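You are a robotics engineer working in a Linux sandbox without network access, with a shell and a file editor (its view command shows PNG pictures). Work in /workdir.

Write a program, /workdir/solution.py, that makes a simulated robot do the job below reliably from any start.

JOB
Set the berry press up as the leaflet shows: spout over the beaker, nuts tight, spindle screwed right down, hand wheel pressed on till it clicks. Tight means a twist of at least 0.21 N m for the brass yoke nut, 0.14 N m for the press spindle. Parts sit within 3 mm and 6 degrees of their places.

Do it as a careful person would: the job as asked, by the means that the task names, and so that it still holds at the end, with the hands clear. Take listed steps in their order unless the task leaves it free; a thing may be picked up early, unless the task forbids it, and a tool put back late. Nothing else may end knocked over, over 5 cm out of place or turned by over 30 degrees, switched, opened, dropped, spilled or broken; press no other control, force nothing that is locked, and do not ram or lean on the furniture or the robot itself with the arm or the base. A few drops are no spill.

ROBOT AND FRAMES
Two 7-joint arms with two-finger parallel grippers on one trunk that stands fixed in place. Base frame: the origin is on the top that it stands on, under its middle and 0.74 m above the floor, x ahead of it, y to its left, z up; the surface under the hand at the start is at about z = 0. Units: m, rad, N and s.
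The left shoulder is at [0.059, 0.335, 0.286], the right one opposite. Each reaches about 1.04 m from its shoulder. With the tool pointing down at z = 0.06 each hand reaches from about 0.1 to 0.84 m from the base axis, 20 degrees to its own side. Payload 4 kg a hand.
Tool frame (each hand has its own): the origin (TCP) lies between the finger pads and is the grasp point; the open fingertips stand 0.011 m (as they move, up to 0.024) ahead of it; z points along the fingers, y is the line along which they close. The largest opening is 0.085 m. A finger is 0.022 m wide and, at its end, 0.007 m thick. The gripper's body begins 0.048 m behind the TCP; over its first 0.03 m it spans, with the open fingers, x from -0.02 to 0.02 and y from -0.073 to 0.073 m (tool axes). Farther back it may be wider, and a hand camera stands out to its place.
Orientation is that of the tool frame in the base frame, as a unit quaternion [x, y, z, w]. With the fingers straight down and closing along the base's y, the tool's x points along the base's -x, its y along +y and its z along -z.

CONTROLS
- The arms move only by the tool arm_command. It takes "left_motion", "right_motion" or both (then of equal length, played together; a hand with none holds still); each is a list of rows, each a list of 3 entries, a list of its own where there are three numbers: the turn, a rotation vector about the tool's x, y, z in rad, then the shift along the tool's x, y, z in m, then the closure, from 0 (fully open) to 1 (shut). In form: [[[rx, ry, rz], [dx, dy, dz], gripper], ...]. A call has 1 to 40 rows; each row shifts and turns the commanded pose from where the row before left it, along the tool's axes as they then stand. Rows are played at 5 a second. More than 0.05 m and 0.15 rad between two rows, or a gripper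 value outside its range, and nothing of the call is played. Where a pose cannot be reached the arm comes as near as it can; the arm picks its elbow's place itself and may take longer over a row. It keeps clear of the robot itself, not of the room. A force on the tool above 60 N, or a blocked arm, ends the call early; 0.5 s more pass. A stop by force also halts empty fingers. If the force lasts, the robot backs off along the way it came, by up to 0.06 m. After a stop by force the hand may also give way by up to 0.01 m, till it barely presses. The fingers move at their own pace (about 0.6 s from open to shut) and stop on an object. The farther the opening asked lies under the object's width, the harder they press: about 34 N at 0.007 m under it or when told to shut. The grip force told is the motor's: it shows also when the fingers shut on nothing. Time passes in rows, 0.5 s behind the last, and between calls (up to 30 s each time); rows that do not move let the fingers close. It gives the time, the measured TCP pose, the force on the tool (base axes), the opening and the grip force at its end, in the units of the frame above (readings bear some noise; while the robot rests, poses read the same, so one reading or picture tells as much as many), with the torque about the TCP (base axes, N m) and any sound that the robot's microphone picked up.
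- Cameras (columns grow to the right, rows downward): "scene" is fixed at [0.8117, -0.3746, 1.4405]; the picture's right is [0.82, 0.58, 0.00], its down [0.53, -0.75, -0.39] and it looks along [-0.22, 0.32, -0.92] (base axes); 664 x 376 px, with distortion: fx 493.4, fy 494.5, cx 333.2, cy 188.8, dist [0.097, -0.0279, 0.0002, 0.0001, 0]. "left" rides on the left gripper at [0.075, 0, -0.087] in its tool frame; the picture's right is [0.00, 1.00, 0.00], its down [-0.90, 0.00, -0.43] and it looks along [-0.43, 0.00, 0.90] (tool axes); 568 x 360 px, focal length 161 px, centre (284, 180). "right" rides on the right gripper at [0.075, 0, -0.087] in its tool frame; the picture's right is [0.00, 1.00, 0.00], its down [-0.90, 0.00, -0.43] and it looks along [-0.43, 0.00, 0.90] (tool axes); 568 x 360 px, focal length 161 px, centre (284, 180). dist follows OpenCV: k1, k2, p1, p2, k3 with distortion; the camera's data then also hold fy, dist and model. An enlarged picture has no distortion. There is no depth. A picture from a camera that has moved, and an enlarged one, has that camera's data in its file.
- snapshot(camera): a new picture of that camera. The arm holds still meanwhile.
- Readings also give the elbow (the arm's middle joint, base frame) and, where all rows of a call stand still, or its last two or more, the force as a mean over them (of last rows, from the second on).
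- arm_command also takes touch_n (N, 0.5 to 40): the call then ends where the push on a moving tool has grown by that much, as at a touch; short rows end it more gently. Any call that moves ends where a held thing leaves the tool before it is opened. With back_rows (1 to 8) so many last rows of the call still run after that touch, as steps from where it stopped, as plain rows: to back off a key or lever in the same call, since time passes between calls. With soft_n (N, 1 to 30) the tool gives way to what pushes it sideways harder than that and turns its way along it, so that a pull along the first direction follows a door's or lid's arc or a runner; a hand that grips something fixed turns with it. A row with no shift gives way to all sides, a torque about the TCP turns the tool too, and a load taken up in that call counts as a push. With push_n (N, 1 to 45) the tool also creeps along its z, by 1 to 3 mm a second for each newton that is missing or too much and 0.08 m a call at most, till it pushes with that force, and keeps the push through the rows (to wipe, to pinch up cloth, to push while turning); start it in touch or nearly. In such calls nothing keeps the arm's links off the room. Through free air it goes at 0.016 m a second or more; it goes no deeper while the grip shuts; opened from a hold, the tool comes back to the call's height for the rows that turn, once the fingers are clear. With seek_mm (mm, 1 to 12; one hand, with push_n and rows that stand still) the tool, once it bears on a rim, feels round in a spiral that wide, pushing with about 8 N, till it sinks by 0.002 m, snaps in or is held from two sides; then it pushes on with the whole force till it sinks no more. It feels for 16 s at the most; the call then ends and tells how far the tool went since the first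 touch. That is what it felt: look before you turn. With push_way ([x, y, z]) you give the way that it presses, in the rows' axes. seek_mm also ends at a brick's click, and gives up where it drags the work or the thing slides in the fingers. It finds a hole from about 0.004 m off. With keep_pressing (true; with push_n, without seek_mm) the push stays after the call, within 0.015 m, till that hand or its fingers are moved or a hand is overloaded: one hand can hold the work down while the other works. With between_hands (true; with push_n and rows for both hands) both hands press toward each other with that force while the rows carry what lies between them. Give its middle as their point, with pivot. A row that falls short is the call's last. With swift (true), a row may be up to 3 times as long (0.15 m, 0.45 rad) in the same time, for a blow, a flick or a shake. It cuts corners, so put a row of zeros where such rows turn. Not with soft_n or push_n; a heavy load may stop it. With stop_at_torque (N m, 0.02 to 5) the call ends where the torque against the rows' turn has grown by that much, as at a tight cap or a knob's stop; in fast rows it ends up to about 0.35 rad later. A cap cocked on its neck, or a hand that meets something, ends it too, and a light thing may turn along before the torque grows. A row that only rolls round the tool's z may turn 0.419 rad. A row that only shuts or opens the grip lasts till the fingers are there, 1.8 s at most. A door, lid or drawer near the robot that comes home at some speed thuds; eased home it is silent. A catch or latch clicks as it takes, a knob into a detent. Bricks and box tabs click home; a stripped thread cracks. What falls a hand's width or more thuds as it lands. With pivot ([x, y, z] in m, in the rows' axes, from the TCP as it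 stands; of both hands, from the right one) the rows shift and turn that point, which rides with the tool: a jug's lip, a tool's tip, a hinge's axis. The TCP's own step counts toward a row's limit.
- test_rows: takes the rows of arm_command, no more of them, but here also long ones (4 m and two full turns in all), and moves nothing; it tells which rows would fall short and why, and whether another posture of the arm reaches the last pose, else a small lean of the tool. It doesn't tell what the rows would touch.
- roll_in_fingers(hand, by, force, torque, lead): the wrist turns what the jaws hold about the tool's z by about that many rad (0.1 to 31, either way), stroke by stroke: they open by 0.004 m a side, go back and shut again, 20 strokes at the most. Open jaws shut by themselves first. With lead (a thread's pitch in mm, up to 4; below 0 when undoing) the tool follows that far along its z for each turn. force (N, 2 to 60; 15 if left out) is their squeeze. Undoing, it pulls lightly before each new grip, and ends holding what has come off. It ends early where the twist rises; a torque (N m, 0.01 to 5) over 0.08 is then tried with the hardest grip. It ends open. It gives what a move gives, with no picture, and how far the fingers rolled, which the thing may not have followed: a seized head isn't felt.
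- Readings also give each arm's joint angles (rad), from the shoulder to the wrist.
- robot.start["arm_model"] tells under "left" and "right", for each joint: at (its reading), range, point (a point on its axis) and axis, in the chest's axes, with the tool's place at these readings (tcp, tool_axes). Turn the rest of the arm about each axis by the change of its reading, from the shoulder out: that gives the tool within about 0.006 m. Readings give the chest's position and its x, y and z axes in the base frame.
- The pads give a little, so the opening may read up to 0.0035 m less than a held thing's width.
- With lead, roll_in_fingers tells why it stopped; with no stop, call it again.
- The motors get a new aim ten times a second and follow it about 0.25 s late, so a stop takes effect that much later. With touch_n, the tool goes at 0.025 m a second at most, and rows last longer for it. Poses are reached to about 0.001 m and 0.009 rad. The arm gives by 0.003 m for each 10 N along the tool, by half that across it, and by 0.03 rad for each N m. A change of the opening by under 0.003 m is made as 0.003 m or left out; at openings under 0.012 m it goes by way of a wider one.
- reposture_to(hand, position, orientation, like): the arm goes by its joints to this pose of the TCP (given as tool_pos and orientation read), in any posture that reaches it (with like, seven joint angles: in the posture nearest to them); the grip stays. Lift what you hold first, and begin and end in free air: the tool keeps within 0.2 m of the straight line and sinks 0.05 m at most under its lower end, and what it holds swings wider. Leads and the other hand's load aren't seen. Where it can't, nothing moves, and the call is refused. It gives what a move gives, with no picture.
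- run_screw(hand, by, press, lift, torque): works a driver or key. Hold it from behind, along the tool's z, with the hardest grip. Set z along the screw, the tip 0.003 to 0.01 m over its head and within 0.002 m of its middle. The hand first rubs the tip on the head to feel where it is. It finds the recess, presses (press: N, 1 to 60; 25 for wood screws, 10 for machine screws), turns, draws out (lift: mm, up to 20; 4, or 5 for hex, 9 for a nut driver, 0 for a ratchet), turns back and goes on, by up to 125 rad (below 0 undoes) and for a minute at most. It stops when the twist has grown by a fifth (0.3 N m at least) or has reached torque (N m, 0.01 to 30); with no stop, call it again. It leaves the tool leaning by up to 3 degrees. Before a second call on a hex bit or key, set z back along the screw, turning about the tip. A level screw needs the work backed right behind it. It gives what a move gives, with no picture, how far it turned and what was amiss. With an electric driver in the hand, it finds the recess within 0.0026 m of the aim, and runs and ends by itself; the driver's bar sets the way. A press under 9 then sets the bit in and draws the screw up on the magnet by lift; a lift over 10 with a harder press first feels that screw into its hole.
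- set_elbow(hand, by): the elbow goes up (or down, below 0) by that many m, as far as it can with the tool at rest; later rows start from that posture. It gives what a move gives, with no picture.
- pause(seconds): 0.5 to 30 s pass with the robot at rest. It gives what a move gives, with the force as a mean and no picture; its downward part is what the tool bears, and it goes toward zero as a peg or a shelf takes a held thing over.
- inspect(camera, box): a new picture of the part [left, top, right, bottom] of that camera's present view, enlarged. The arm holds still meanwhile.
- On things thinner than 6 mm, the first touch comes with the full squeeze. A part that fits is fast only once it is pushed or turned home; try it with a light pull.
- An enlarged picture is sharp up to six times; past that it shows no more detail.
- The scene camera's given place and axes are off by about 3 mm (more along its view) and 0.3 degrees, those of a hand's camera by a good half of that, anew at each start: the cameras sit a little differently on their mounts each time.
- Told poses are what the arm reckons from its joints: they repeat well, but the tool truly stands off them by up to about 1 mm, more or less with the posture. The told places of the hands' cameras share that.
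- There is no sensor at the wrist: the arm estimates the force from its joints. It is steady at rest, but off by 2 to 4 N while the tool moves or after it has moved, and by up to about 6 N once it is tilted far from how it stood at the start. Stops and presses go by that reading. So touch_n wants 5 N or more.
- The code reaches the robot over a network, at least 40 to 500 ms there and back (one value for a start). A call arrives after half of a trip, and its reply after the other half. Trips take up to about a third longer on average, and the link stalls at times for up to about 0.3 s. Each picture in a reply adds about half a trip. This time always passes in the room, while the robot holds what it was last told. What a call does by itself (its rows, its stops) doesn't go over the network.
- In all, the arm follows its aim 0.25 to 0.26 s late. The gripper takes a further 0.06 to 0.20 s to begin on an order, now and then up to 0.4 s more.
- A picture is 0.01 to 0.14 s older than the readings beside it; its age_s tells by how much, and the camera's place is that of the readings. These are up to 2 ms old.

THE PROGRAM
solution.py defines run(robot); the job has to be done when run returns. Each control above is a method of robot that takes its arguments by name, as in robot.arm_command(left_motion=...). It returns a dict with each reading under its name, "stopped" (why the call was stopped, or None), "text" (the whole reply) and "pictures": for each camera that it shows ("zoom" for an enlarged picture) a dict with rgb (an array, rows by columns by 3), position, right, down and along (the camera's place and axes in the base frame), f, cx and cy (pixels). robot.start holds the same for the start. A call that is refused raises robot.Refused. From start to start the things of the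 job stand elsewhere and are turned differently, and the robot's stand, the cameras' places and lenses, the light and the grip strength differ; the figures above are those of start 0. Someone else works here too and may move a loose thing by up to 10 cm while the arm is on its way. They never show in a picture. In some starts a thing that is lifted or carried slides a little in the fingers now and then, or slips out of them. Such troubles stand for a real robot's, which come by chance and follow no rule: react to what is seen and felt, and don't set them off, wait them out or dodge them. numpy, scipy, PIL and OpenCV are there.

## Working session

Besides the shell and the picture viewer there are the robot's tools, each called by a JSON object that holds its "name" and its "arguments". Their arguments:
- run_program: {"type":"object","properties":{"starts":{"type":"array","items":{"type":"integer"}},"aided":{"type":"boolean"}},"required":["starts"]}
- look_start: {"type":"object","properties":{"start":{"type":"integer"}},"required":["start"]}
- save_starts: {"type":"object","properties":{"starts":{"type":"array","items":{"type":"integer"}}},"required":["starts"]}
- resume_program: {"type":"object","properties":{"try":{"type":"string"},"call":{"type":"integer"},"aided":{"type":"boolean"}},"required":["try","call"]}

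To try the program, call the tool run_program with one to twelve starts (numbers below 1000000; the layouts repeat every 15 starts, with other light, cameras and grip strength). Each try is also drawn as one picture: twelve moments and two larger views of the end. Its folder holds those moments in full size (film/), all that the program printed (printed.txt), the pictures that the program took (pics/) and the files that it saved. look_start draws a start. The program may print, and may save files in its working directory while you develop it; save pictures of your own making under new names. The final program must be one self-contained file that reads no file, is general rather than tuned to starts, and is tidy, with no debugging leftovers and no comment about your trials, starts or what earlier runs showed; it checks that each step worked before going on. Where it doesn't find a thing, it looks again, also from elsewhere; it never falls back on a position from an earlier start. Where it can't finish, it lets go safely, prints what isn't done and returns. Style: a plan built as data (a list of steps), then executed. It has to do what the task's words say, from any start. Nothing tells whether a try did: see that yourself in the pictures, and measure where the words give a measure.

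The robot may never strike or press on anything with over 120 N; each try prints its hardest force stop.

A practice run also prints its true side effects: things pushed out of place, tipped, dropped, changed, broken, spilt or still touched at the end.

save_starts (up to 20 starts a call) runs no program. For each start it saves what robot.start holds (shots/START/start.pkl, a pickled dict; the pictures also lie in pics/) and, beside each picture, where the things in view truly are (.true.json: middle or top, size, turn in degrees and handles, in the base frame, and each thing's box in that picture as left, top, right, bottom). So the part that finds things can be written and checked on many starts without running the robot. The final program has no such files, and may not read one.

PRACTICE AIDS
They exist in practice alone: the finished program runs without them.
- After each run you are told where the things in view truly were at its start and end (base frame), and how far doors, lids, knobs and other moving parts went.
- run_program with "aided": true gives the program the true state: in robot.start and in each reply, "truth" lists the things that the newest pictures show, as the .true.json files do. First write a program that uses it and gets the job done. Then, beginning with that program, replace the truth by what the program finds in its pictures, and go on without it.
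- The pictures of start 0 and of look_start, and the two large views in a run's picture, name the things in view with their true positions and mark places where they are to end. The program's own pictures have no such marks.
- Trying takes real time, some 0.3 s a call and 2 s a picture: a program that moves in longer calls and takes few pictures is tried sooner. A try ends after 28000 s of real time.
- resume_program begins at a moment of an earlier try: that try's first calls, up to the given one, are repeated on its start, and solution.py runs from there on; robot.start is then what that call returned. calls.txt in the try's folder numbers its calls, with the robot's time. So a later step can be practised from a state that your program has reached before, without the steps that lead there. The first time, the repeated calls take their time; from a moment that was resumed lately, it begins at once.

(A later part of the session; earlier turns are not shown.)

```bash
cd /workdir && ls && wc -l src/* && cat dev/build.sh && cat dev/mc.py
```

```text
dev
pics
runs
shots
solution.py
src
src_before_topple
start0
   138 src/a_geometry.py
   236 src/b_vision.py
   370 src/c_parts.py
   360 src/d_arm.py
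   178 src/e_survey.py
   234 src/f_room.py
   157 src/g_measure.py
   292 src/h_job.py
   197 src/i_plan.py
  2162 total
#!/bin/bash
# build.sh final | build.sh dev [LAST_STEP_EXCL [STATE_FILE]]
cd /workdir; cat src/[a-y]_*.py > /tmp/sol.py
if [ "$1" != final ]; then cat dev/harness.py >> /tmp/sol.py; echo "_LAST=${2:-99}; _RESUME='$3'" >> /tmp/sol.py; fi
cp /tmp/sol.py solution.py; python3 -c "import solution" && wc -l solution.py
# mc.py SEED.. : the whole plan on mock arms, with perfect sight, displaced parts and a noisy wall; reports troubles and least true gaps
exec(open('/workdir/dev/plan_test.py').read())
import traceback
W={}
def note(a,P,t):
    TT=W['fix']; g=[W['j'].room.clearance(placed(P,hand_balls(a.opening)),TT).min(),W['j'].room.clearance(link_balls(a.shoulder,*t[1:]),TT).min()]
    if min(g)<.012: W['out'].append(f"near{W['step']}:{g[0]:.3f}/{g[1]:.3f}@{sys._getframe(2).f_code.co_name}")
def fol(a,stances,*_,short=.005,**k):
    P=tool_pose(between([a.present(),*stances])); t=a.chain.track(a.angles,P)
    if t is None: raise Trouble(f'the {a.name} arm fell short {a.angles.round(2)} {a.present().round(2)} {stances[-1].round(2)}')
    set_q(a,t[0][-1]); note(a,P,t)
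    if a.load: a.load.pose=a.pose@a.held
def fingers(a,o,wait=True):
    a.closure=1-o/FULL_OPENING; a.readings[a.name+'_opening']=a.grip.width if (o==0 and a.grip) else o
def sink(a,d,*_,**k): a.glide(raised(a.pose,.003-d)); return True
def roll(a,turn):
    P=np.array([a.pose@at(yaw=t) for t in np.linspace(0,turn,16)]); t=a.chain.track(a.angles,P)
    if t is None: raise Trouble(f'roll limit {a.name} {a.angles} {a.present()}')
    set_q(a,t[0][-1]); note(a,P,t)
def call(a,c,**k):
    if c=='roll_in_fingers':
        roll(a,k['by']); W['k']=W.get('k',0)+1; return {'stopped':'torque' if W['k']%2==0 else None,'fingers rolled':30}
    return W['start']
Arm.follow=fol; Arm.set_fingers=fingers; Arm.sink=sink; Arm.call=call; Arm.look=lambda a,*_:None; Arm.bear_down=lambda a,*_,**k:{'text':'snap'}
locate=lambda *a:None; measure_load=lambda *a:True; fit_standing=fit_seated=fit_fallen=lambda v,t,*a,**k:(t.pose,1.)
Survey=lambda v:None; Job.find_parts=lambda s,v:None
def displace(j,t,rng,far):
    for _ in range(200):
        d=rng.uniform(-far,far,2)
        if norm(d)>far: continue
        c=t.pose[:3,3]; P=at(*d)@at(*c,rng.uniform(-.5,.5) if far<.11 else rng.uniform(-3.1,3.1))@at(*-c)@t.pose
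        if t.kind is SPINDLE: P=resting((at(*carry(P,[[0,0,.048]])[0,:2],0,np.arctan2(P[1,2],P[0,2])))[None],t.beneath)[0]
        if far>.11 and t.kind.side_edges and os.environ.get('TOP'): P=at(*P[:2,3],0,rng.uniform(-3.14,3.14))@t.kind.toppled
        b=placed(P,t.kind.balls); others=[o for o in j.room.things if o is not t and not(t.kind is FRAME and o.fitted)]
        if min((o.distance(b[:,:3])-b[:,3]).min() for o in others)>.004 and norm(j.free_ground[:,:2]-P[:2,3],axis=1).min()<.1 and P[0,3]<.93: 
            S=P@inverse(t.pose)
            for o in ([o for o in j.parts.values() if o.fitted] if t.kind is FRAME else [t]): o.pose=S@o.pose
            return
def trial(seed):
    rng=np.random.default_rng(seed); n=seed%15; t0=time.time(); W.update(rng=rng,out=[],step='s',start=start_of(n))
    T=truth_of(n); L=tpose(T,'leaflet'); wy=round(yaw_of(L)/(np.pi/4))*np.pi/4
    wall=at(yaw=wy)@at(y={0:.445,4:.445,2:.80,1:.60,3:.60}[abs(round(wy/np.pi*4))]); W['fix']=[Thing(LEAFLET,L),Thing(WALL,wall)]
    class R: start=W['start']; Refused=KeyError
    j=W['j']=Job(R); j.leaflet.pose=L; j.wall.pose=wall@at(y=-rng.uniform(0,.028),yaw=rng.uniform(-.015,.015))
    fr=tpose(T,'frame'); j.room.things=j.fixtures+[Thing(UNSEEN_FRAME,fr)]
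    g=grid(np.arange(0.2, 0.8, 0.03), span(0.54, 0.03), [0]); d=carry(inverse(wall),g)[:,1]; j.free_ground=g[(d<-.08)&(d>-.7)]
    global print
    _p=print
    def print(*a):
        W['out'].append(f"{W['step']}:{a[0].strip()}<"+'<'.join(f.name for f in traceback.extract_tb(sys.exc_info()[2])[::-1][1:4]))
    try:
        for a in j.arms: j.room.choose_rest(a,fr)
        j.rest(); j.survey([])
        for k,K in PARTS.items():
            P=tpose(T,NAMES.get(k,k))
            if K is SPINDLE:
                t=T['spindle']; P=at(*t['centre'],np.radians(t['yaw']+90))@pitched(np.radians(min(t['tilt'],180-t['tilt'])))@at(z=-.048)@at(yaw=np.pi)
            j.parts[k].pose=P
        j.parts['frame'].fitted=True; j.room.things=j.fixtures+list(j.parts.values())
        for i,st in enumerate(PLAN):
            W['step']=i
            if isinstance(st,Put):
                r=rng.uniform(); t=j.parts[st.part]
                if os.environ.get('TOP') and t.kind.side_edges and r>.6: r=.35
                if r<.4: displace(j,t,rng,.1 if r<.3 else .3)
                if r>.97: j.free_hands(); displace(j,j.parts['frame'],rng,.1)
                if r<.06: j.free_hands(); j.search_table(t)
            if os.environ.get('TOP'):
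                if not isinstance(st,Put): continue
                t=j.parts[st.part]
                if lean_of(t.pose)>1 and t.kind is not SPINDLE:
                    W['out'].append(f'[{i} top {t.kind.place(t.pose)[:2,3].round(2)} {np.degrees(yaw_of(t.kind.place(t.pose))):.0f}]')
                    try: carry_out(st,j)
                    except Trouble: W['out'].append(f'{i}GAVEUP'); j.free_hands()
                t.pose,t.fitted=st.seat(j),True
                continue
            carry_out(st,j)
        j.free_hands()
    except Trouble as e: print('FAILED '+str(e))
    print=_p; out=[]
    for o in W['out']:
        if o not in out: out.append(o)
    print(seed,n,f'{time.time()-t0:.0f}s',*out,flush=True)
if sys.argv[0].endswith('mc.py'):
    if os.environ.get('TOP'): ATTEMPTS=2
    for s in map(int,sys.argv[1:]): trial(s)
```

```bash
cd /workdir && cat src/f_room*.py
```

```text
# ---------------------------------------------------------------------------------------------
# The room: where a hand may go, and by which route
# ---------------------------------------------------------------------------------------------

HOVER = 0.09
ROOMY, NARROW = 0.025, 0.008
WRIST = np.array([[0, 0, -0.15, 0.0]])


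class Room:
    def __init__(self, arms):
        self.arms = arms
        self.things = []

    def obstacles(self, arm, *left_out):
        return ([thing for thing in self.things if thing is not arm.load and thing not in left_out]
                + [other.body() for other in self.arms if other is not arm])

    @staticmethod
    def clearance(balls, obstacles):
        """For each set of balls, the least gap to the obstacles; the table may be come closer to."""
        points, radii = balls[..., :3], balls[..., 3]
        gaps = np.minimum(10 * (points[..., 2] - radii - 0.0012), 0.05)
        for thing in obstacles:
            middle = carry(thing.pose, [[0, 0, thing.kind.height / 2]])[0]
            near = ((points - middle) ** 2).sum(-1) < (np.hypot(thing.kind.radius, thing.kind.height / 2) + 0.1) ** 2
            if near.any():
                gaps[near] = np.minimum(gaps[near], thing.distance(points[near]) - radii[near])
        return gaps.min(-1)

    def costs(self, arm, poses, opening, obstacles, backs=(0.0,), lifts=(), least=0.002):
        """How awkward each pose of the tool is, with its way out backwards and upwards; inf where it won't do."""
        stances = arm.stance(poses)
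        ease = arm.ease(stances)
        costs = np.full(ease.shape, np.inf)
        fit = (ease > 0) & (poses[..., 2, 2] < -0.4)
        poses = poses[fit]
        if len(poses):
            shifted = np.array([poses @ at(z=-back) for back in backs] + [raised(poses, lift) for lift in lifts])
            gap = self.clearance(placed(shifted, hand_balls(opening)), obstacles).min(0)
            gap = np.minimum(gap, self.clearance(link_balls(arm.shoulder, arm.elbow(poses), arm.wrist(poses)),
                                                 obstacles) - 0.01)
            costs[fit] = np.where(gap > least, 0.06 * arm.twist(stances[fit]) ** 2 + 0.8 * np.exp(-gap / 0.008)
                                  + 0.3 * np.exp(-ease[fit] / 0.025), np.inf)
        return costs

    @staticmethod
    def postures(arm, angles, obstacles, stroke=0.0):
        """A few joint angles for one pose of the tool; those that keep the elbow up and well clear come first."""
        chain = arm.chain
        postures = list(chain.swings(angles))
        ends = [[chain.rolled(posture, side * stroke / 2) for posture in postures] for side in (1, -1) if stroke]
        elbows = np.array([[chain.place(posture)[1][3] for posture in stage] for stage in [postures, *ends]])
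        gaps = np.min([thing.distance(elbows) for thing in obstacles], axis=(0, 1)) - ELBOW
        costs = norm(elbows - arm.elbow(chain.place(angles)[0]), axis=2).max(0) + 0.25 * np.exp(-gaps / 0.04)
        costs += [np.exp(-chain.slack(posture) / 0.05) for posture in postures]
        costs[0] -= 0.02 if stroke else 0.06
        chosen = []
        for index in costs.argsort():
            if (gaps[index] > 0 or not index) and all(norm(postures[index] - other) > 0.3 for other in chosen):
                chosen.append(postures[index])
        return chosen[:4] or [angles]

    def trace(self, arm, postures, stances, balls, obstacles, want):
        """The joint angles at both ends of a path, if it keeps a gap of want, or about what it has at an end."""
        path = np.vstack([stances[0], between(stances, 0.015, 0.12)])
        poses = tool_pose(path)
        ease = arm.ease(path)
        if ease.min() < min(0.0, ease[0] - 0.003, ease[-1] - 0.003):
            return None

        def keeps(gaps, ends):
            needs = [min(gaps[end], 0.8 * gaps[end], 0.8 * want) - 0.002
                     + 0.15 * norm(path[:, :2] - path[end, :2], axis=1)
                     + 0.006 * norm(path[:, 3:] - path[end, 3:], axis=1) for end in ends]
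            return (gaps >= np.minimum(want, np.min(needs, axis=0))).all() and gaps[-1] > -0.002

        if keeps(self.clearance(placed(poses, balls), obstacles), (0, -1)):
            for angles in postures:
                tracked = arm.chain.track(angles, poses)
                if tracked and keeps(self.clearance(link_balls(arm.shoulder, *tracked[1:]), obstacles), (0,)):
                    return angles, tracked[0][-1]
        return None

    def routes(self, arm, angles, start, end, balls, obstacles):
        """Clear routes between two stances, with the joint angles at both ends; short and roomy ones first."""
        ways = [[start, end]]
        for height in (0.16, 0.22, 0.28, 0.34, 0.4, 0.46):
            up, down = (arm.within_reach(np.r_[s[:2], max(s[2], height), s[3:]]) for s in (start, end))
            ways += [[start, up, down, end], [start, up, end], [start, down, end]]
            for x, y in ((0.26, 0), (0.4, 0), (0.4, 0.18), (0.4, -0.18), (0.55, 0.1), (0.38, 0.36)):
                first, last = (np.r_[x, y * arm.side, height, s[3:]] for s in (start, end))
                ways += [[start, up, (first + last) / 2, down, end], [start, first, last, down, end],
                         [start, up, first, last, end], [start, (first + last) / 2, end]]
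        ways.sort(key=lambda way: norm(np.diff(way, axis=0) * [1, 1, 1, 0.1, 0.1, 0.05], axis=1).sum())
        free = self.clearance(placed(tool_pose(start), balls), obstacles) > 0.012
        postures = self.postures(arm, angles, obstacles) if free else [angles]
        for want in (ROOMY, NARROW):
            traces = ((way[1:], self.trace(arm, postures, way, balls, obstacles, want)) for way in ways)
            yield from ((route, *ends) for route, ends in traces if ends)

    @staticmethod
    def outline(opening, load=None, held=None):
        balls = hand_balls(opening)
        return np.vstack([balls, placed(held, load.kind.balls)]) if load else balls

    def travel(self, arm, stance):
        """Move an arm, with what it holds, to a stance."""
        opening = arm.opening if arm.load else max(arm.opening, (1 - arm.closure) * FULL_OPENING)
        balls, obstacles = self.outline(opening, arm.load, arm.held), self.obstacles(arm)
        if self.clearance(placed(arm.pose, balls), obstacles) < 0:
            arm.withdraw(raised(arm.pose, 0.04), 0.008)
        routes = self.routes(arm, arm.angles, arm.present(), stance, balls, obstacles)
        for route, angles, _ in itertools.islice(routes, 12):
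            arm.reposture(angles)
            if arm.can_follow(route):
                return arm.follow(route, 0.03 if arm.load else 0.045)
        raise NoRoute(f"the {arm.name} arm has no free route")

    def retire(self, arm):
        """Bring an arm to its rest; where it has no route from here, by way of an upright stance near by."""
        steps = span(0.08, 0.08)
        detours = arm.present() * [1, 1, 0, 0, 0, 1] + lattice(x=steps, y=steps, z=[0.16, 0.3], rz=span(0.6, 0.6))
        for detour in detours[np.argsort(-arm.ease(detours))][::4]:
            with suppress(NoRoute):
                return self.travel(arm, arm.rest)
            with suppress(NoRoute):
                self.travel(arm, detour)
        self.travel(arm, arm.rest)

    def choose_rest(self, arm, frame):
        """A stance in which the arm is out of the way."""
        bearings = arm.side * np.radians(np.arange(-30, 26, 5))
        stances = np.array([[*(arm.shoulder[:2] + 0.33 * np.array([np.cos(b), np.sin(b)])), 0.38, 0, 0, b]
                            for b in bearings])
        poses = tool_pose(stances)
        gaps = self.clearance(placed(poses, hand_balls(FULL_OPENING)), self.things)
        arm.rest = stances[(10 * gaps + norm(stances[:, :2] - frame[:2, 3], axis=1)).argmax()]

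    def viewpoints(self, arm, spot, distance):
        """Stances from which the camera sees a spot from about that far, the handiest first."""
        turns = lattice(rz=np.radians(np.arange(0, 360, 20)))[:, None] + lattice(ry=np.radians([0, 15, -15, 30, 45]))
        poses = at(*spot) @ rigid(turns * [0, 0, 0, 0, 0, 1]) @ rigid(turns * [0, 0, 0, 0, 1, 0])
        poses = poses.reshape(-1, 4, 4) @ DOWN @ at(x=-0.05, z=0.087 - distance)
        costs = self.costs(arm, poses, FULL_OPENING, self.obstacles(arm), least=ROOMY) + 1 + poses[:, 2, 2]
        return [(costs[i], arm.stance(poses[i])) for i in costs.argsort() if costs[i] < np.inf]


@dataclass(eq=False)
class Way:
    """One way to move a part: the arm, the grip, the part's turn about its axis, and where it is to stand."""
    cost: float
    arm: Arm
    grip: Grip
    turn: np.ndarray
    goal: np.ndarray

    def grasp(self, thing):
        return thing.pose @ self.turn @ self.grip.pose


class Planner:
    """Chooses arms and grips to take one thing from where it is to somewhere else."""

    def __init__(self, room, thing):
        self.room, self.thing, self.kind = room, thing, thing.kind
        self.turns = rigid(lattice(rz=self.kind.turns))
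        self.obstacles = {arm: room.obstacles(arm, thing) for arm in room.arms}

    def costs(self, arm, pose, grips, fitting=False):
        """Costs by grip and by turn, to take the thing from a pose or to put it there."""
        poses = pose @ self.turns @ np.array([grip.pose for grip in grips])[:, None]
        openings = np.array([grip.width + 0.01 if fitting else grip.gap for grip in grips])
        costs = np.empty(poses.shape[:2])
        for opening in set(openings):
            costs[openings == opening] = self.room.costs(arm, poses[openings == opening], opening, self.obstacles[arm],
                                                         (0, 0.015, 0.03, 0.05), (0.02, 0.04))
        return costs + np.array([grip.cost for grip in grips])[:, None] / 2

    def ways(self, start, goal, fitting):
        grips = [grip for grip in self.kind.grips if grip.seats or not fitting]
        ways = []
        for arm in self.room.arms:
            takes, puts = self.costs(arm, start, grips), self.costs(arm, goal, grips, fitting)
            for grip, take, put in zip(grips, takes, puts):
                ways += [Way(take[i] + put[j], arm, grip, self.turns[i], goal @ self.turns[j])
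                         for i in take.argsort()[:3] for j in put.argsort()[:3] if take[i] + put[j] < np.inf]
        return sorted(ways, key=lambda way: way.cost)

    def works(self, way, above):
        """Whether routes exist for the whole of a way."""
        arm, grip, room = way.arm, way.grip, self.room
        grasp = arm.stance(way.grasp(self.thing))
        goal = arm.stance(way.goal @ grip.pose)
        hover = arm.within_reach(arm.stance(tool_pose(grasp) @ at(z=-HOVER), grasp[5]))
        lift, over = (arm.within_reach(s + [0, 0, up, 0, 0, 0]) for s, up in ((grasp, HOVER), (goal, above)))
        loaded = room.outline(grip.width, self.thing, inverse(grip.pose))
        angles, obstacles = arm.angles, self.obstacles[arm]
        for start, end, balls, then in ((arm.present(), hover, hand_balls(FULL_OPENING), [grasp, lift]),
                                        (lift, over, loaded, [goal])):
            routes = itertools.islice(room.routes(arm, angles, start, end, balls, obstacles), 1)
            ends = next((room.trace(arm, [after], [end, *then], WRIST, obstacles, NARROW) for *_, after in routes), None)
            if not ends:
                return False
            angles = ends[1]
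        return True

    def first_that_works(self, ways, above, barred):
        ways = [way for way in ways if not any(norm(way.grasp(self.thing) - pose) < 0.02 for pose in barred)]
        return next((way for way in ways[:6] + ways[6:60:9] if self.works(way, above)), None)

    def direct(self, seat, above, barred):
        return self.first_that_works(self.ways(self.thing.pose, seat, True), above, barred)

    def aside(self, seat, spots, barred):
        """A way to a free spot of the table from which the thing can be taken to its seat."""
        ground = LYING if self.kind is SPINDLE else np.eye(4)
        middle = at(x=-0.048) if self.kind is SPINDLE else np.eye(4)
        yaws = [0.0] if self.kind.round and self.kind is not SPINDLE else np.radians(np.arange(0, 360, 45))
        grips = [grip for grip in self.kind.grips if grip.seats]
        puts = {arm: self.costs(arm, seat, grips, True).min(1) for arm in self.room.arms}
        for some in np.array_split(spots, max(len(spots) // 3, 1)):
            ways = []
            for spot, yaw in itertools.product(some, yaws):
                goal = at(*spot, yaw=yaw) @ middle @ ground
                onward = min((self.costs(arm, goal, grips).min(1) + put).min() for arm, put in puts.items())
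                if onward < np.inf:
                    ways += [replace(way, cost=way.cost + onward) for way in self.ways(self.thing.pose, goal, False)[:2]]
            way = self.first_that_works(sorted(ways, key=lambda way: way.cost), HOVER, barred)
            if way:
                return way
        return None
```

```bash
cd /workdir && cat src/h_job.py src/i_plan.py
```

```text
# ---------------------------------------------------------------------------------------------
# The job: what is known of the table, and the skills that the steps are made of
# ---------------------------------------------------------------------------------------------

PARTS = {"frame": FRAME, "yoke": YOKE, "basket": BASKET, "wheel": WHEEL, "pan": PAN, "holder": HOLDER, "plate": PLATE,
         "block": BLOCK, "beaker": BEAKER, "first nut": NUT, "second nut": NUT, "spindle": SPINDLE}
SURVEY_SPOTS = [(0.24, 0.1), (0.4, 0.36), (0.55, 0.12), (0.82, 0.08)]


class Job:
    def __init__(self, robot):
        self.start = robot.start
        self.readings = dict(robot.start)
        self.arms = [Arm(robot, self.readings, name) for name in ("left", "right")]
        self.room = Room(self.arms)
        self.parts = {name: Thing(kind, at(x=9.0)) for name, kind in PARTS.items()}
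        self.parts["spindle"].beneath = self.parts["holder"]
        self.leaflet, self.wall = Thing(LEAFLET, np.eye(4)), Thing(WALL, np.eye(4))
        self.fixtures = [Thing(ROBOT_FEET, np.eye(4)), self.leaflet, self.wall]
        self.free_ground = np.zeros((0, 3))
        self.barred = []
        self.dice = np.random.default_rng(0)

    # Getting to know the table

    def get_ready(self):
        """Find the wall and the tall things before anything moves, then look the table over."""
        pictures = self.start["pictures"]
        uncalibrated = [arm for arm in self.arms if not arm.calibrate(pictures[arm.name])]
        views = [arm.view(pictures[arm.name]) for arm in self.arms]
        survey = Survey(views + [View(pictures["scene"])])
        bodies = [arm.body() for arm in self.arms]
        survey.leave_out(bodies)
        self.leaflet.pose = survey.find_leaflet()
        survey.leave_out(bodies + [self.leaflet])
        self.wall.pose = survey.find_wall(self.leaflet.pose)
        frame, _ = next(survey.candidates(FRAME, self.fixtures, 1))
        self.room.things = self.fixtures + [Thing(UNSEEN_FRAME, frame)]
        for arm in self.arms:
            self.room.choose_rest(arm, frame)
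        self.rest()
        for arm in uncalibrated:
            arm.calibrate(arm.call("snapshot", camera=arm.name)["pictures"][arm.name])
        self.survey(views)

    def rest(self, *arms):
        for arm in arms or sorted(self.arms, key=lambda arm: -norm(arm.present() - arm.rest)):
            if norm(arm.present() - arm.rest) > 0.02:
                self.room.retire(arm)
                arm.unwind()

    def survey(self, views, jitter=0.0):
        """Add views of the whole table to those given, and find the frame and all that is still loose."""
        for arm in self.arms:
            arm.set_fingers(FULL_OPENING, wait=False)
            for x, y in SURVEY_SPOTS + self.dice.uniform(-jitter, jitter, (len(SURVEY_SPOTS), 2)):
                spot = np.array([x, arm.side * y, 0.0])
                stances = self.room.viewpoints(arm, spot, 0.42)
                if stances and min(thing.distance(spot) for thing in self.fixtures) > 0.03:
                    with suppress(NoRoute):
                        self.room.travel(arm, stances[0][1])
                        views.append(arm.look())
            self.rest(arm)
        self.find_parts(Survey(views + [View(arm.call("snapshot", camera="scene")["pictures"]["scene"])]))

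    def find_parts(self, survey):
        survey.leave_out([self.leaflet])
        self.wall.pose = survey.find_wall(self.leaflet.pose)
        self.find_frame(survey)
        press = [thing for thing in self.parts.values() if thing.fitted]
        survey.leave_out([self.leaflet] + press)
        found = self.fixtures + press
        for thing in sorted(self.parts.values(), key=Thing.may_have_toppled):
            if not thing.fitted:
                thing.pose, thing.examined = survey.find(thing, found), False
                views = survey.nearest(thing.pose, thing.kind.edges)
                if thing.kind is PAN and views:
                    thing.pose = level(fit_pan(views, thing, 0.003)[0], 0.0)
                found.append(thing)
        self.room.things = found
        spots = grid(np.arange(0.2, 0.8, 0.03), span(0.54, 0.03), [0])
        around = spots[:, None] + ring(0.08, 0, count=12)[:, :3]
        self.free_ground = spots[survey.share(GROUND, around).mean(1) > 0.6]

    def find_frame(self, survey):
        """Find the frame; if it has been moved since, what is fitted to it has gone along."""
        frame = self.parts["frame"]
        if not frame.fitted:
            frame.pose, frame.fitted = survey.find(frame, self.fixtures), True
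            frame.pose, _ = survey.follow_frame(frame)
            return
        pose, support = survey.follow_frame(frame)
        shift = pose @ inverse(frame.pose)
        if support > 0.27 and norm(pose[:3, 3] - frame.pose[:3, 3]) + 0.1 * abs(yaw_of(shift)) > 0.006:
            for thing in self.parts.values():
                if thing.fitted:
                    thing.pose = shift @ thing.pose

    def look_round(self, spot, distance, points=None):
        """Two views of a spot from different sides, by the hand that gets at it best."""
        arm, stances = min(((arm, self.room.viewpoints(arm, spot, distance)) for arm in self.arms),
                           key=lambda pair: pair[1][4][0] if len(pair[1]) > 4 else np.inf)
        if not stances:
            return []
        eyes = (tool_pose([stance for _, stance in stances]) @ LENS)[:, :3, 3]
        costs = np.array([cost for cost, _ in stances]) + self.dice.uniform(0, 0.15, len(stances))
        pairs = np.add.outer(costs, costs) - 12 * np.minimum(norm(eyes[:, None] - eyes, axis=2), 0.13)
        views = []
        arm.set_fingers(FULL_OPENING, wait=False)
        for index in np.unravel_index(pairs.argmin(), pairs.shape):
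            with suppress(NoRoute):
                self.room.travel(arm, stances[index][1])
                views.append(arm.look(points, 0.02, [self.parts["frame"]]))
        self.rest(arm)
        return views

    def examine(self, thing):
        """Measure a thing that may lean on another, and that other, from two sides."""
        other, spot = thing.beneath, thing.points().mean(0)
        near = other and norm(other.pose[:3, 3] - spot) < 0.11
        views = self.look_round(spot, 0.2, np.vstack([thing.points(), other.points()]) if near else thing.points())
        if not views:
            raise thing.missed(f"no hand can look at the {thing.kind.name}")
        if near:
            pose, support = fit_standing(views, other, 0.01, turn=0.15)
            other.pose = pose if support > 0.4 else other.pose
        if thing.may_have_toppled():
            upright = replace(thing, pose=thing.kind.place(thing.pose))
            thing.pose, _ = max(fit_fallen(views, upright), fit_toppled(views, thing, 0.016), key=lambda fit: fit[1])
        elif lean_of(thing.pose) < 1:
            thing.pose, _ = fit_fallen(views, thing)
        locate(views, thing, 0.016)
        thing.examined = True

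    def free_spots(self, thing, count=12):
        """Free places on the table for a thing, roomy and handy ones first."""
        spots = self.free_ground
        others = [other for other in self.room.things if other is not thing]
        room = np.min([other.distance(spots + [0, 0, z]) for other in others for z in (0.008, 0.08)], axis=0)
        room -= max(thing.kind.radius, thing.kind.height / 2)
        reach = np.min([abs(norm(spots[:, :2] - arm.shoulder[:2], axis=1) - 0.48) for arm in self.arms], axis=0)
        merit = np.minimum(room, 0.08) - 0.15 * reach - 0.06 * norm(spots - thing.pose[:3, 3], axis=1)
        chosen = []
        for index in np.argsort(-merit):
            if room[index] > 0.02 and all(norm(spots[index] - spot) > 0.05 for spot in chosen):
                chosen.append(spots[index])
        return np.array(chosen[:count]).reshape(-1, 3)

    # Taking and letting go

    def hover(self, arm, grasp):
        arm.set_fingers(FULL_OPENING, wait=False)
        self.room.travel(arm, arm.within_reach(arm.stance(grasp @ at(z=-HOVER))))

    def take(self, way, thing):
        arm, grip = way.arm, way.grip
        self.barred.append(way.grasp(thing))
        self.hover(arm, way.grasp(thing))
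        locate([arm.look(thing.points(), 0.02)], thing, 0.008 if thing.examined else 0.016)
        cost = self.room.costs(arm, way.grasp(thing)[None], grip.gap, self.room.obstacles(arm, thing), least=0)
        if cost == np.inf or norm(way.grasp(thing) - self.barred[-1]) > 1:
            raise Trouble(f"the {thing.kind.name} needs another grip")
        arm.grip = grip
        arm.set_fingers(grip.gap, wait=False)
        arm.withdraw(way.grasp(thing) @ at(z=-0.035))
        locate([arm.look(thing.points(), 0.006)], thing, 0.004)
        arm.glide(way.grasp(thing), 0.004, slack=0.0006, touch_n=10)
        arm.set_fingers(0)
        if not arm.holds():
            raise Lost(f"the fingers missed the {thing.kind.name}")
        self.barred.pop()
        arm.load, arm.held, thing.fitted, thing.missed_at = thing, inverse(grip.pose), False, []
        arm.withdraw(raised(arm.pose, HOVER), 0.008)

    @staticmethod
    def let_go(arm):
        arm.load = arm.grip = None
        arm.set_fingers(min(arm.opening + 0.011, FULL_OPENING))
        arm.withdraw(arm.pose @ at(z=-0.05), 0.008)

    def lay_down(self, arm, goal):
        """Set what an arm holds on the table."""
        thing = arm.load
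        self.room.travel(arm, arm.within_reach(arm.stance(raised(goal, HOVER) @ inverse(arm.held))))
        measure_load(arm)
        arm.glide(raised(goal, 0.012) @ inverse(arm.held), 0.012)
        arm.sink(0.016)
        self.let_go(arm)
        thing.pose, thing.examined = goal, False

    # Fitting a part to the press

    def peek(self, arm, over, base, mark):
        """Go beside the stance over a seat, and measure the seat past the load."""
        points = base.points(mark)
        turns = np.radians(np.arange(0, 360, 30))
        stances = over + np.array([[far * np.cos(turn), far * np.sin(turn), up, 0, 0, 0]
                                   for far in (0.04, 0.07, 0.1) for turn in turns for up in (0.0, 0.03, 0.07, 0.12)])
        poses = tool_pose(stances)
        rays = (poses @ arm.lens)[:, :3, 3] - points.mean(0)
        outline = self.room.outline(arm.opening, arm.load, arm.held)
        gap = self.room.clearance(placed(poses, outline), self.room.obstacles(arm))
        merit = (arm.would_see(poses, points[::len(points) // 40 + 1]) - 1.5 * norm(rays, axis=1)
                 + rays[:, 2] / norm(rays, axis=1) - 0.5 * norm(stances - over, axis=1)
                 - 9 * (gap < 0.014) - 9 * (arm.ease(stances) < 0.002))
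        turn = 0.05 if base.kind is FRAME and np.ptp(points, axis=0).max() > 0.1 else 0.0
        for _ in range(3):
            best = merit.argmax()
            merit -= 0.5 * (norm(stances - stances[best], axis=1) < 0.06)
            with suppress(NoRoute):
                self.room.travel(arm, stances[best])
                pose, support = fit_standing([arm.look(points, 0.01, [arm.load])], base, 0.007, mark, turn)
                if support >= base.kind.sure:
                    base.pose = level(pose, base.pose[2, 3])
                    return
        raise Lost(f"the place for the {arm.load.kind.name} is not where it was")

    def stand_over(self, thing, grips, mark, stroke=0.0):
        """Bring a hand down to one of the grips on a part that is on the press, with room to roll by stroke."""
        for arm in sorted(self.arms, key=lambda arm: norm(arm.pose[:3, 3] - thing.pose[:3, 3])):
            planner = Planner(self.room, thing)
            costs = planner.costs(arm, thing.pose, grips)
            poses = thing.pose @ planner.turns @ np.array([grip.pose for grip in grips])[:, None]
            for pose in self.barred:
                costs += norm(poses - pose, axis=(2, 3)) < 0.8
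            if costs.min() < np.inf:
                break
            self.rest(arm)
        else:
            raise Trouble(f"no hand can get at the {thing.kind.name}")
        best = np.unravel_index(costs.argmin(), costs.shape)
        grip, grasp = grips[best[0]], inverse(thing.pose) @ poses[best]
        self.barred.append(poses[best])
        self.hover(arm, raised(poses[best], -0.04))
        arm.reposture(self.room.postures(arm, arm.angles, self.room.obstacles(arm), stroke)[0])
        pose, support = fit_standing([arm.look(thing.points(mark), 0.01)], thing, 0.005, mark)
        if support < thing.kind.sure:
            raise Lost(f"the {thing.kind.name} is not where it was put")
        thing.pose = level(pose, thing.pose[2, 3])
        arm.grip = grip
        arm.set_fingers(grip.gap, wait=False)
        arm.withdraw(thing.pose @ grasp @ at(z=-0.025))
        arm.glide(thing.pose @ grasp, 0.004, slack=0.0005, touch_n=10)
        return arm

    def check_seat(self, arm, thing, seat, edges=None):
        """Look whether a part that was let go sits where it should."""
        thing.pose = seat
        view = arm.look(thing.points(edges), 0.01, [self.parts["frame"]])
        pose, support = fit_seated([view], thing, edges)
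        if support < thing.kind.sure or not thing.kind.sits(pose, seat):
            raise Lost(f"the {thing.kind.name} does not seem to sit in its place")
        thing.pose, thing.fitted = level(pose, seat[2, 3]), True

    # When a step has gone wrong

    def free_hands(self):
        """Set down what a hand still holds, and bring both hands out of the way."""
        for arm in self.arms:
            if arm.load:
                self.lay_down(arm, self.place_for_load(arm))
            elif arm.grip:
                self.let_go(arm)
        self.rest()

    def place_for_load(self, arm):
        thing = arm.load
        ground = at(x=-0.048) @ LYING if thing.kind is SPINDLE else np.eye(4)
        goals = np.array([at(*spot, yaw=yaw) @ ground for spot in self.free_spots(thing) for yaw in ALL_ROUND[::2]])
        costs = self.room.costs(arm, goals.reshape(-1, 4, 4) @ inverse(arm.held), arm.grip.gap,
                                self.room.obstacles(arm), (0, 0.03), (0.03,))
        if not np.isfinite(costs).any():
            raise Trouble(f"there is no place to set the {thing.kind.name} down")
        return goals[(costs + 0.003 * np.arange(len(costs)) + self.dice.uniform(0, 0.3, len(costs))).argmin()]

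    def search_seat(self, thing, seat, edges):
        """Look for a part that was last known over its seat; tells whether it is on or about it."""
        if norm(thing.pose[:2, 3] - seat[:2, 3]) > 0.05 or len(thing.missed_at) > 1:
            return False
        thing.pose = seat
        views = self.look_round(thing.points(edges).mean(0), 0.2, thing.points(edges))
        pose, support = fit_fallen(views, thing, edges) if views else (seat, 0.0)
        if support >= 0.5:
            thing.fitted = thing.kind.sits(pose, seat)
            thing.pose = at(*pose[:2, 3], seat[2, 3], yaw_of(pose)) if thing.fitted else pose
        return support >= 0.5

    def search_table(self, thing):
        """Look again at the table, and most closely about where a thing was."""
        self.survey(self.look_round(thing.pose[:3, 3] * [1, 1, 0], 0.36), jitter=0.04)


# ---------------------------------------------------------------------------------------------
# The steps and the plan
# ---------------------------------------------------------------------------------------------

ATTEMPTS = 10
STROKE = 3.0


@dataclass
class Step:
    words: str
    part: str

    def look_again(self, job):
        job.search_table(job.parts[self.part])


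@dataclass
class Put(Step):
    """Fetch a part and set it on another, the base.

    mark: the base's edges that show the seat. x, y: the seat in the base's frame. height: of the
    part's foot over the table once it sits. drop: how far it goes down after it could first touch.
    """
    base: str
    mark: object
    height: float
    drop: float
    x: float = 0.0
    y: float = 0.0
    check: object = None

    def seat(self, job):
        base = job.parts[self.base].pose
        return at(*carry(base, [[self.x, self.y, 0]])[0, :2], self.height, yaw_of(base))

    def do(self, job):
        thing = job.parts[self.part]
        if thing.fitted:
            return
        way = self.choose_way(job, thing)
        arm, turn = way.arm, inverse(self.seat(job)) @ way.goal
        job.take(way, thing)
        if not any(self.lower(job, arm, turn, seek) for seek in (4, 6, 9)):
            raise Trouble(f"the {thing.kind.name} does not go into its place")
        job.let_go(arm)
        job.check_seat(arm, thing, self.seat(job) @ turn, self.check)

    def look_again(self, job):
        if not job.search_seat(job.parts[self.part], self.seat(job), self.check):
            super().look_again(job)

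    def choose_way(self, job, thing):
        """A way from where the part is to its seat; where there is none, it is first laid somewhere handier."""
        for _ in range(3):
            job.rest()
            if not thing.examined and (lean_of(thing.pose) > 1 or thing.doubts(thing.pose)):
                job.examine(thing)
            planner = Planner(job.room, thing)
            way = planner.direct(self.seat(job), self.drop + 0.012, job.barred)
            if way:
                return way
            way = planner.aside(self.seat(job), job.free_spots(thing), job.barred)
            if not way:
                break
            job.take(way, thing)
            job.lay_down(way.arm, way.goal)
        job.barred.clear()
        raise thing.missed(f"no hand can bring the {thing.kind.name} to its place")

    def lower(self, job, arm, turn, seek):
        """Set the load on its seat by sight and touch; tells whether it came to rest at the right height."""
        def tool(above):
            return raised(self.seat(job) @ turn, above) @ inverse(arm.held)

        def over():
            return arm.within_reach(arm.stance(tool(self.drop + 0.012)))

        job.peek(arm, over(), job.parts[self.base], self.mark)
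        measure_load(arm)
        job.room.travel(arm, over())
        if not measure_load(arm):
            return False
        arm.glide(tool(self.drop + 0.004), 0.005, slack=0.0004)
        arm.sink(self.drop + 0.012)
        for feel in ({}, {"seek_mm": seek}):
            if arm.load.pose[2, 3] > self.height + 0.002:
                arm.bear_down(8, **feel)
        proud = arm.load.pose[2, 3] - self.height
        if -0.005 < proud <= 0.002:
            return True
        arm.withdraw(raised(arm.pose, self.drop + 0.012 - proud), 0.005)
        return False


@dataclass
class Screw(Step):
    """Turn a part that sits on its thread until it is tight, at about the given height."""
    grips: list
    mark: object
    lead: float
    torque: float
    height: float

    def do(self, job):
        thing = job.parts[self.part]
        arm = job.stand_over(thing, self.grips, self.mark, STROKE)
        wound_back = inverse(thing.pose) @ arm.pose @ at(yaw=-STROKE / 2)
        for _ in range(20):
            arm.glide(thing.pose @ wound_back, slack=0.0006)
            reply = arm.call("roll_in_fingers", hand=arm.name, by=STROKE, force=15, lead=self.lead, torque=self.torque)
            sunk = float(reply["fingers rolled"]) / (2 * np.pi) * self.lead / 1000
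            thing.pose = raised(thing.pose, -min(sunk, thing.pose[2, 3] - self.height))
            if reply["stopped"]:
                break
        job.let_go(arm)
        if "torque" not in (reply["stopped"] or ""):
            raise Trouble(f"the {thing.kind.name} did not come tight")
        if thing.pose[2, 3] > self.height + 0.0025:
            raise Trouble(f"the {thing.kind.name} jams before it is right down")
        job.check_seat(arm, thing, level(thing.pose, self.height), self.mark)


@dataclass
class Press(Step):
    """Push a part down with the shut fingers until it clicks."""
    forces: tuple

    def do(self, job):
        thing = job.parts[self.part]
        arm = job.stand_over(thing, pinches(thing.kind.height + 0.004, 0.0, 0.0, tilts=TILTS[:5]), None)
        arm.sink(0.008)
        for force in self.forces:
            heard = arm.bear_down(force, 10)["text"]
            if "snap" in heard or "click" in heard:
                break
        else:
            raise Trouble(f"the {thing.kind.name} did not click")
        job.let_go(arm)
        job.check_seat(arm, thing, thing.pose)


NUT_GRIPS = pinches(0.004, 0.0293, 0.044, tilts=TILTS[:3])
SPINDLE_GRIPS = pinches(0.076, 0.0276, 0.044, tilts=TILTS[:3])

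PLAN = [
    Put("stand the beaker in its ring", "beaker", "frame", FRAME.edges, 0.015, 0.008, y=BEAKER_Y),
    Put("set the pan on the frame, spout over the beaker", "pan", "frame", FRAME.edges, 0.078, 0.008),
    Put("set the basket in the pan", "basket", "frame", post_edges, 0.089, 0.02, check=rim_of_basket),
    Put("lay the plate in the basket", "plate", "frame", post_edges, 0.139, 0.025, check=knob_edges),
    Put("set the block on the plate", "block", "frame", post_edges, 0.151, 0.016),
    Put("set the yoke on the posts", "yoke", "frame", post_edges, 0.2, 0.032),
    Put("start the first nut", "first nut", "frame", yoke_end_edges(1), 0.2235, 0.008, x=POST_X),
    Screw("tighten the first nut", "first nut", NUT_GRIPS, NUT.edges, 1.25, 0.32, 0.216),
    Put("start the second nut", "second nut", "frame", yoke_end_edges(-1), 0.2235, 0.008, x=-POST_X),
    Screw("tighten the second nut", "second nut", NUT_GRIPS, NUT.edges, 1.25, 0.32, 0.216),
    Put("stand the spindle in the yoke", "spindle", "yoke", bush_edges, 0.195, 0.027, check=head_edges),
    Screw("screw the spindle right down", "spindle", SPINDLE_GRIPS, head_edges, 3.0, 0.26, 0.183),
    Put("set the hand wheel on the spindle", "wheel", "spindle", head_edges, 0.263, 0.016),
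    Press("press the hand wheel on till it clicks", "wheel", (28, 36, 44)),
]


def carry_out(step, job):
    """Do a step; after a mishap, free the hands, look again where needed and try anew."""
    job.barred.clear()
    lost = False
    for attempt in range(ATTEMPTS):
        try:
            if attempt:
                job.free_hands()
            if lost:
                step.look_again(job)
                lost = False
            return step.do(job)
        except Trouble as trouble:
            print(f"  {trouble}")
            lost = lost or isinstance(trouble, Lost)
    raise Trouble(f"{ATTEMPTS} attempts failed")


def run(robot):
    job = Job(robot)
    steps = list(PLAN)
    try:
        job.get_ready()
        while steps:
            carry_out(steps[0], job)
            print("done:", steps.pop(0).words)
    except Trouble as trouble:
        print("stopped:", trouble)
    try:
        job.free_hands()
    except Trouble as trouble:
        print("could not bring the hands clear:", trouble)
    for step in steps:
        print("NOT done:", step.words)
```

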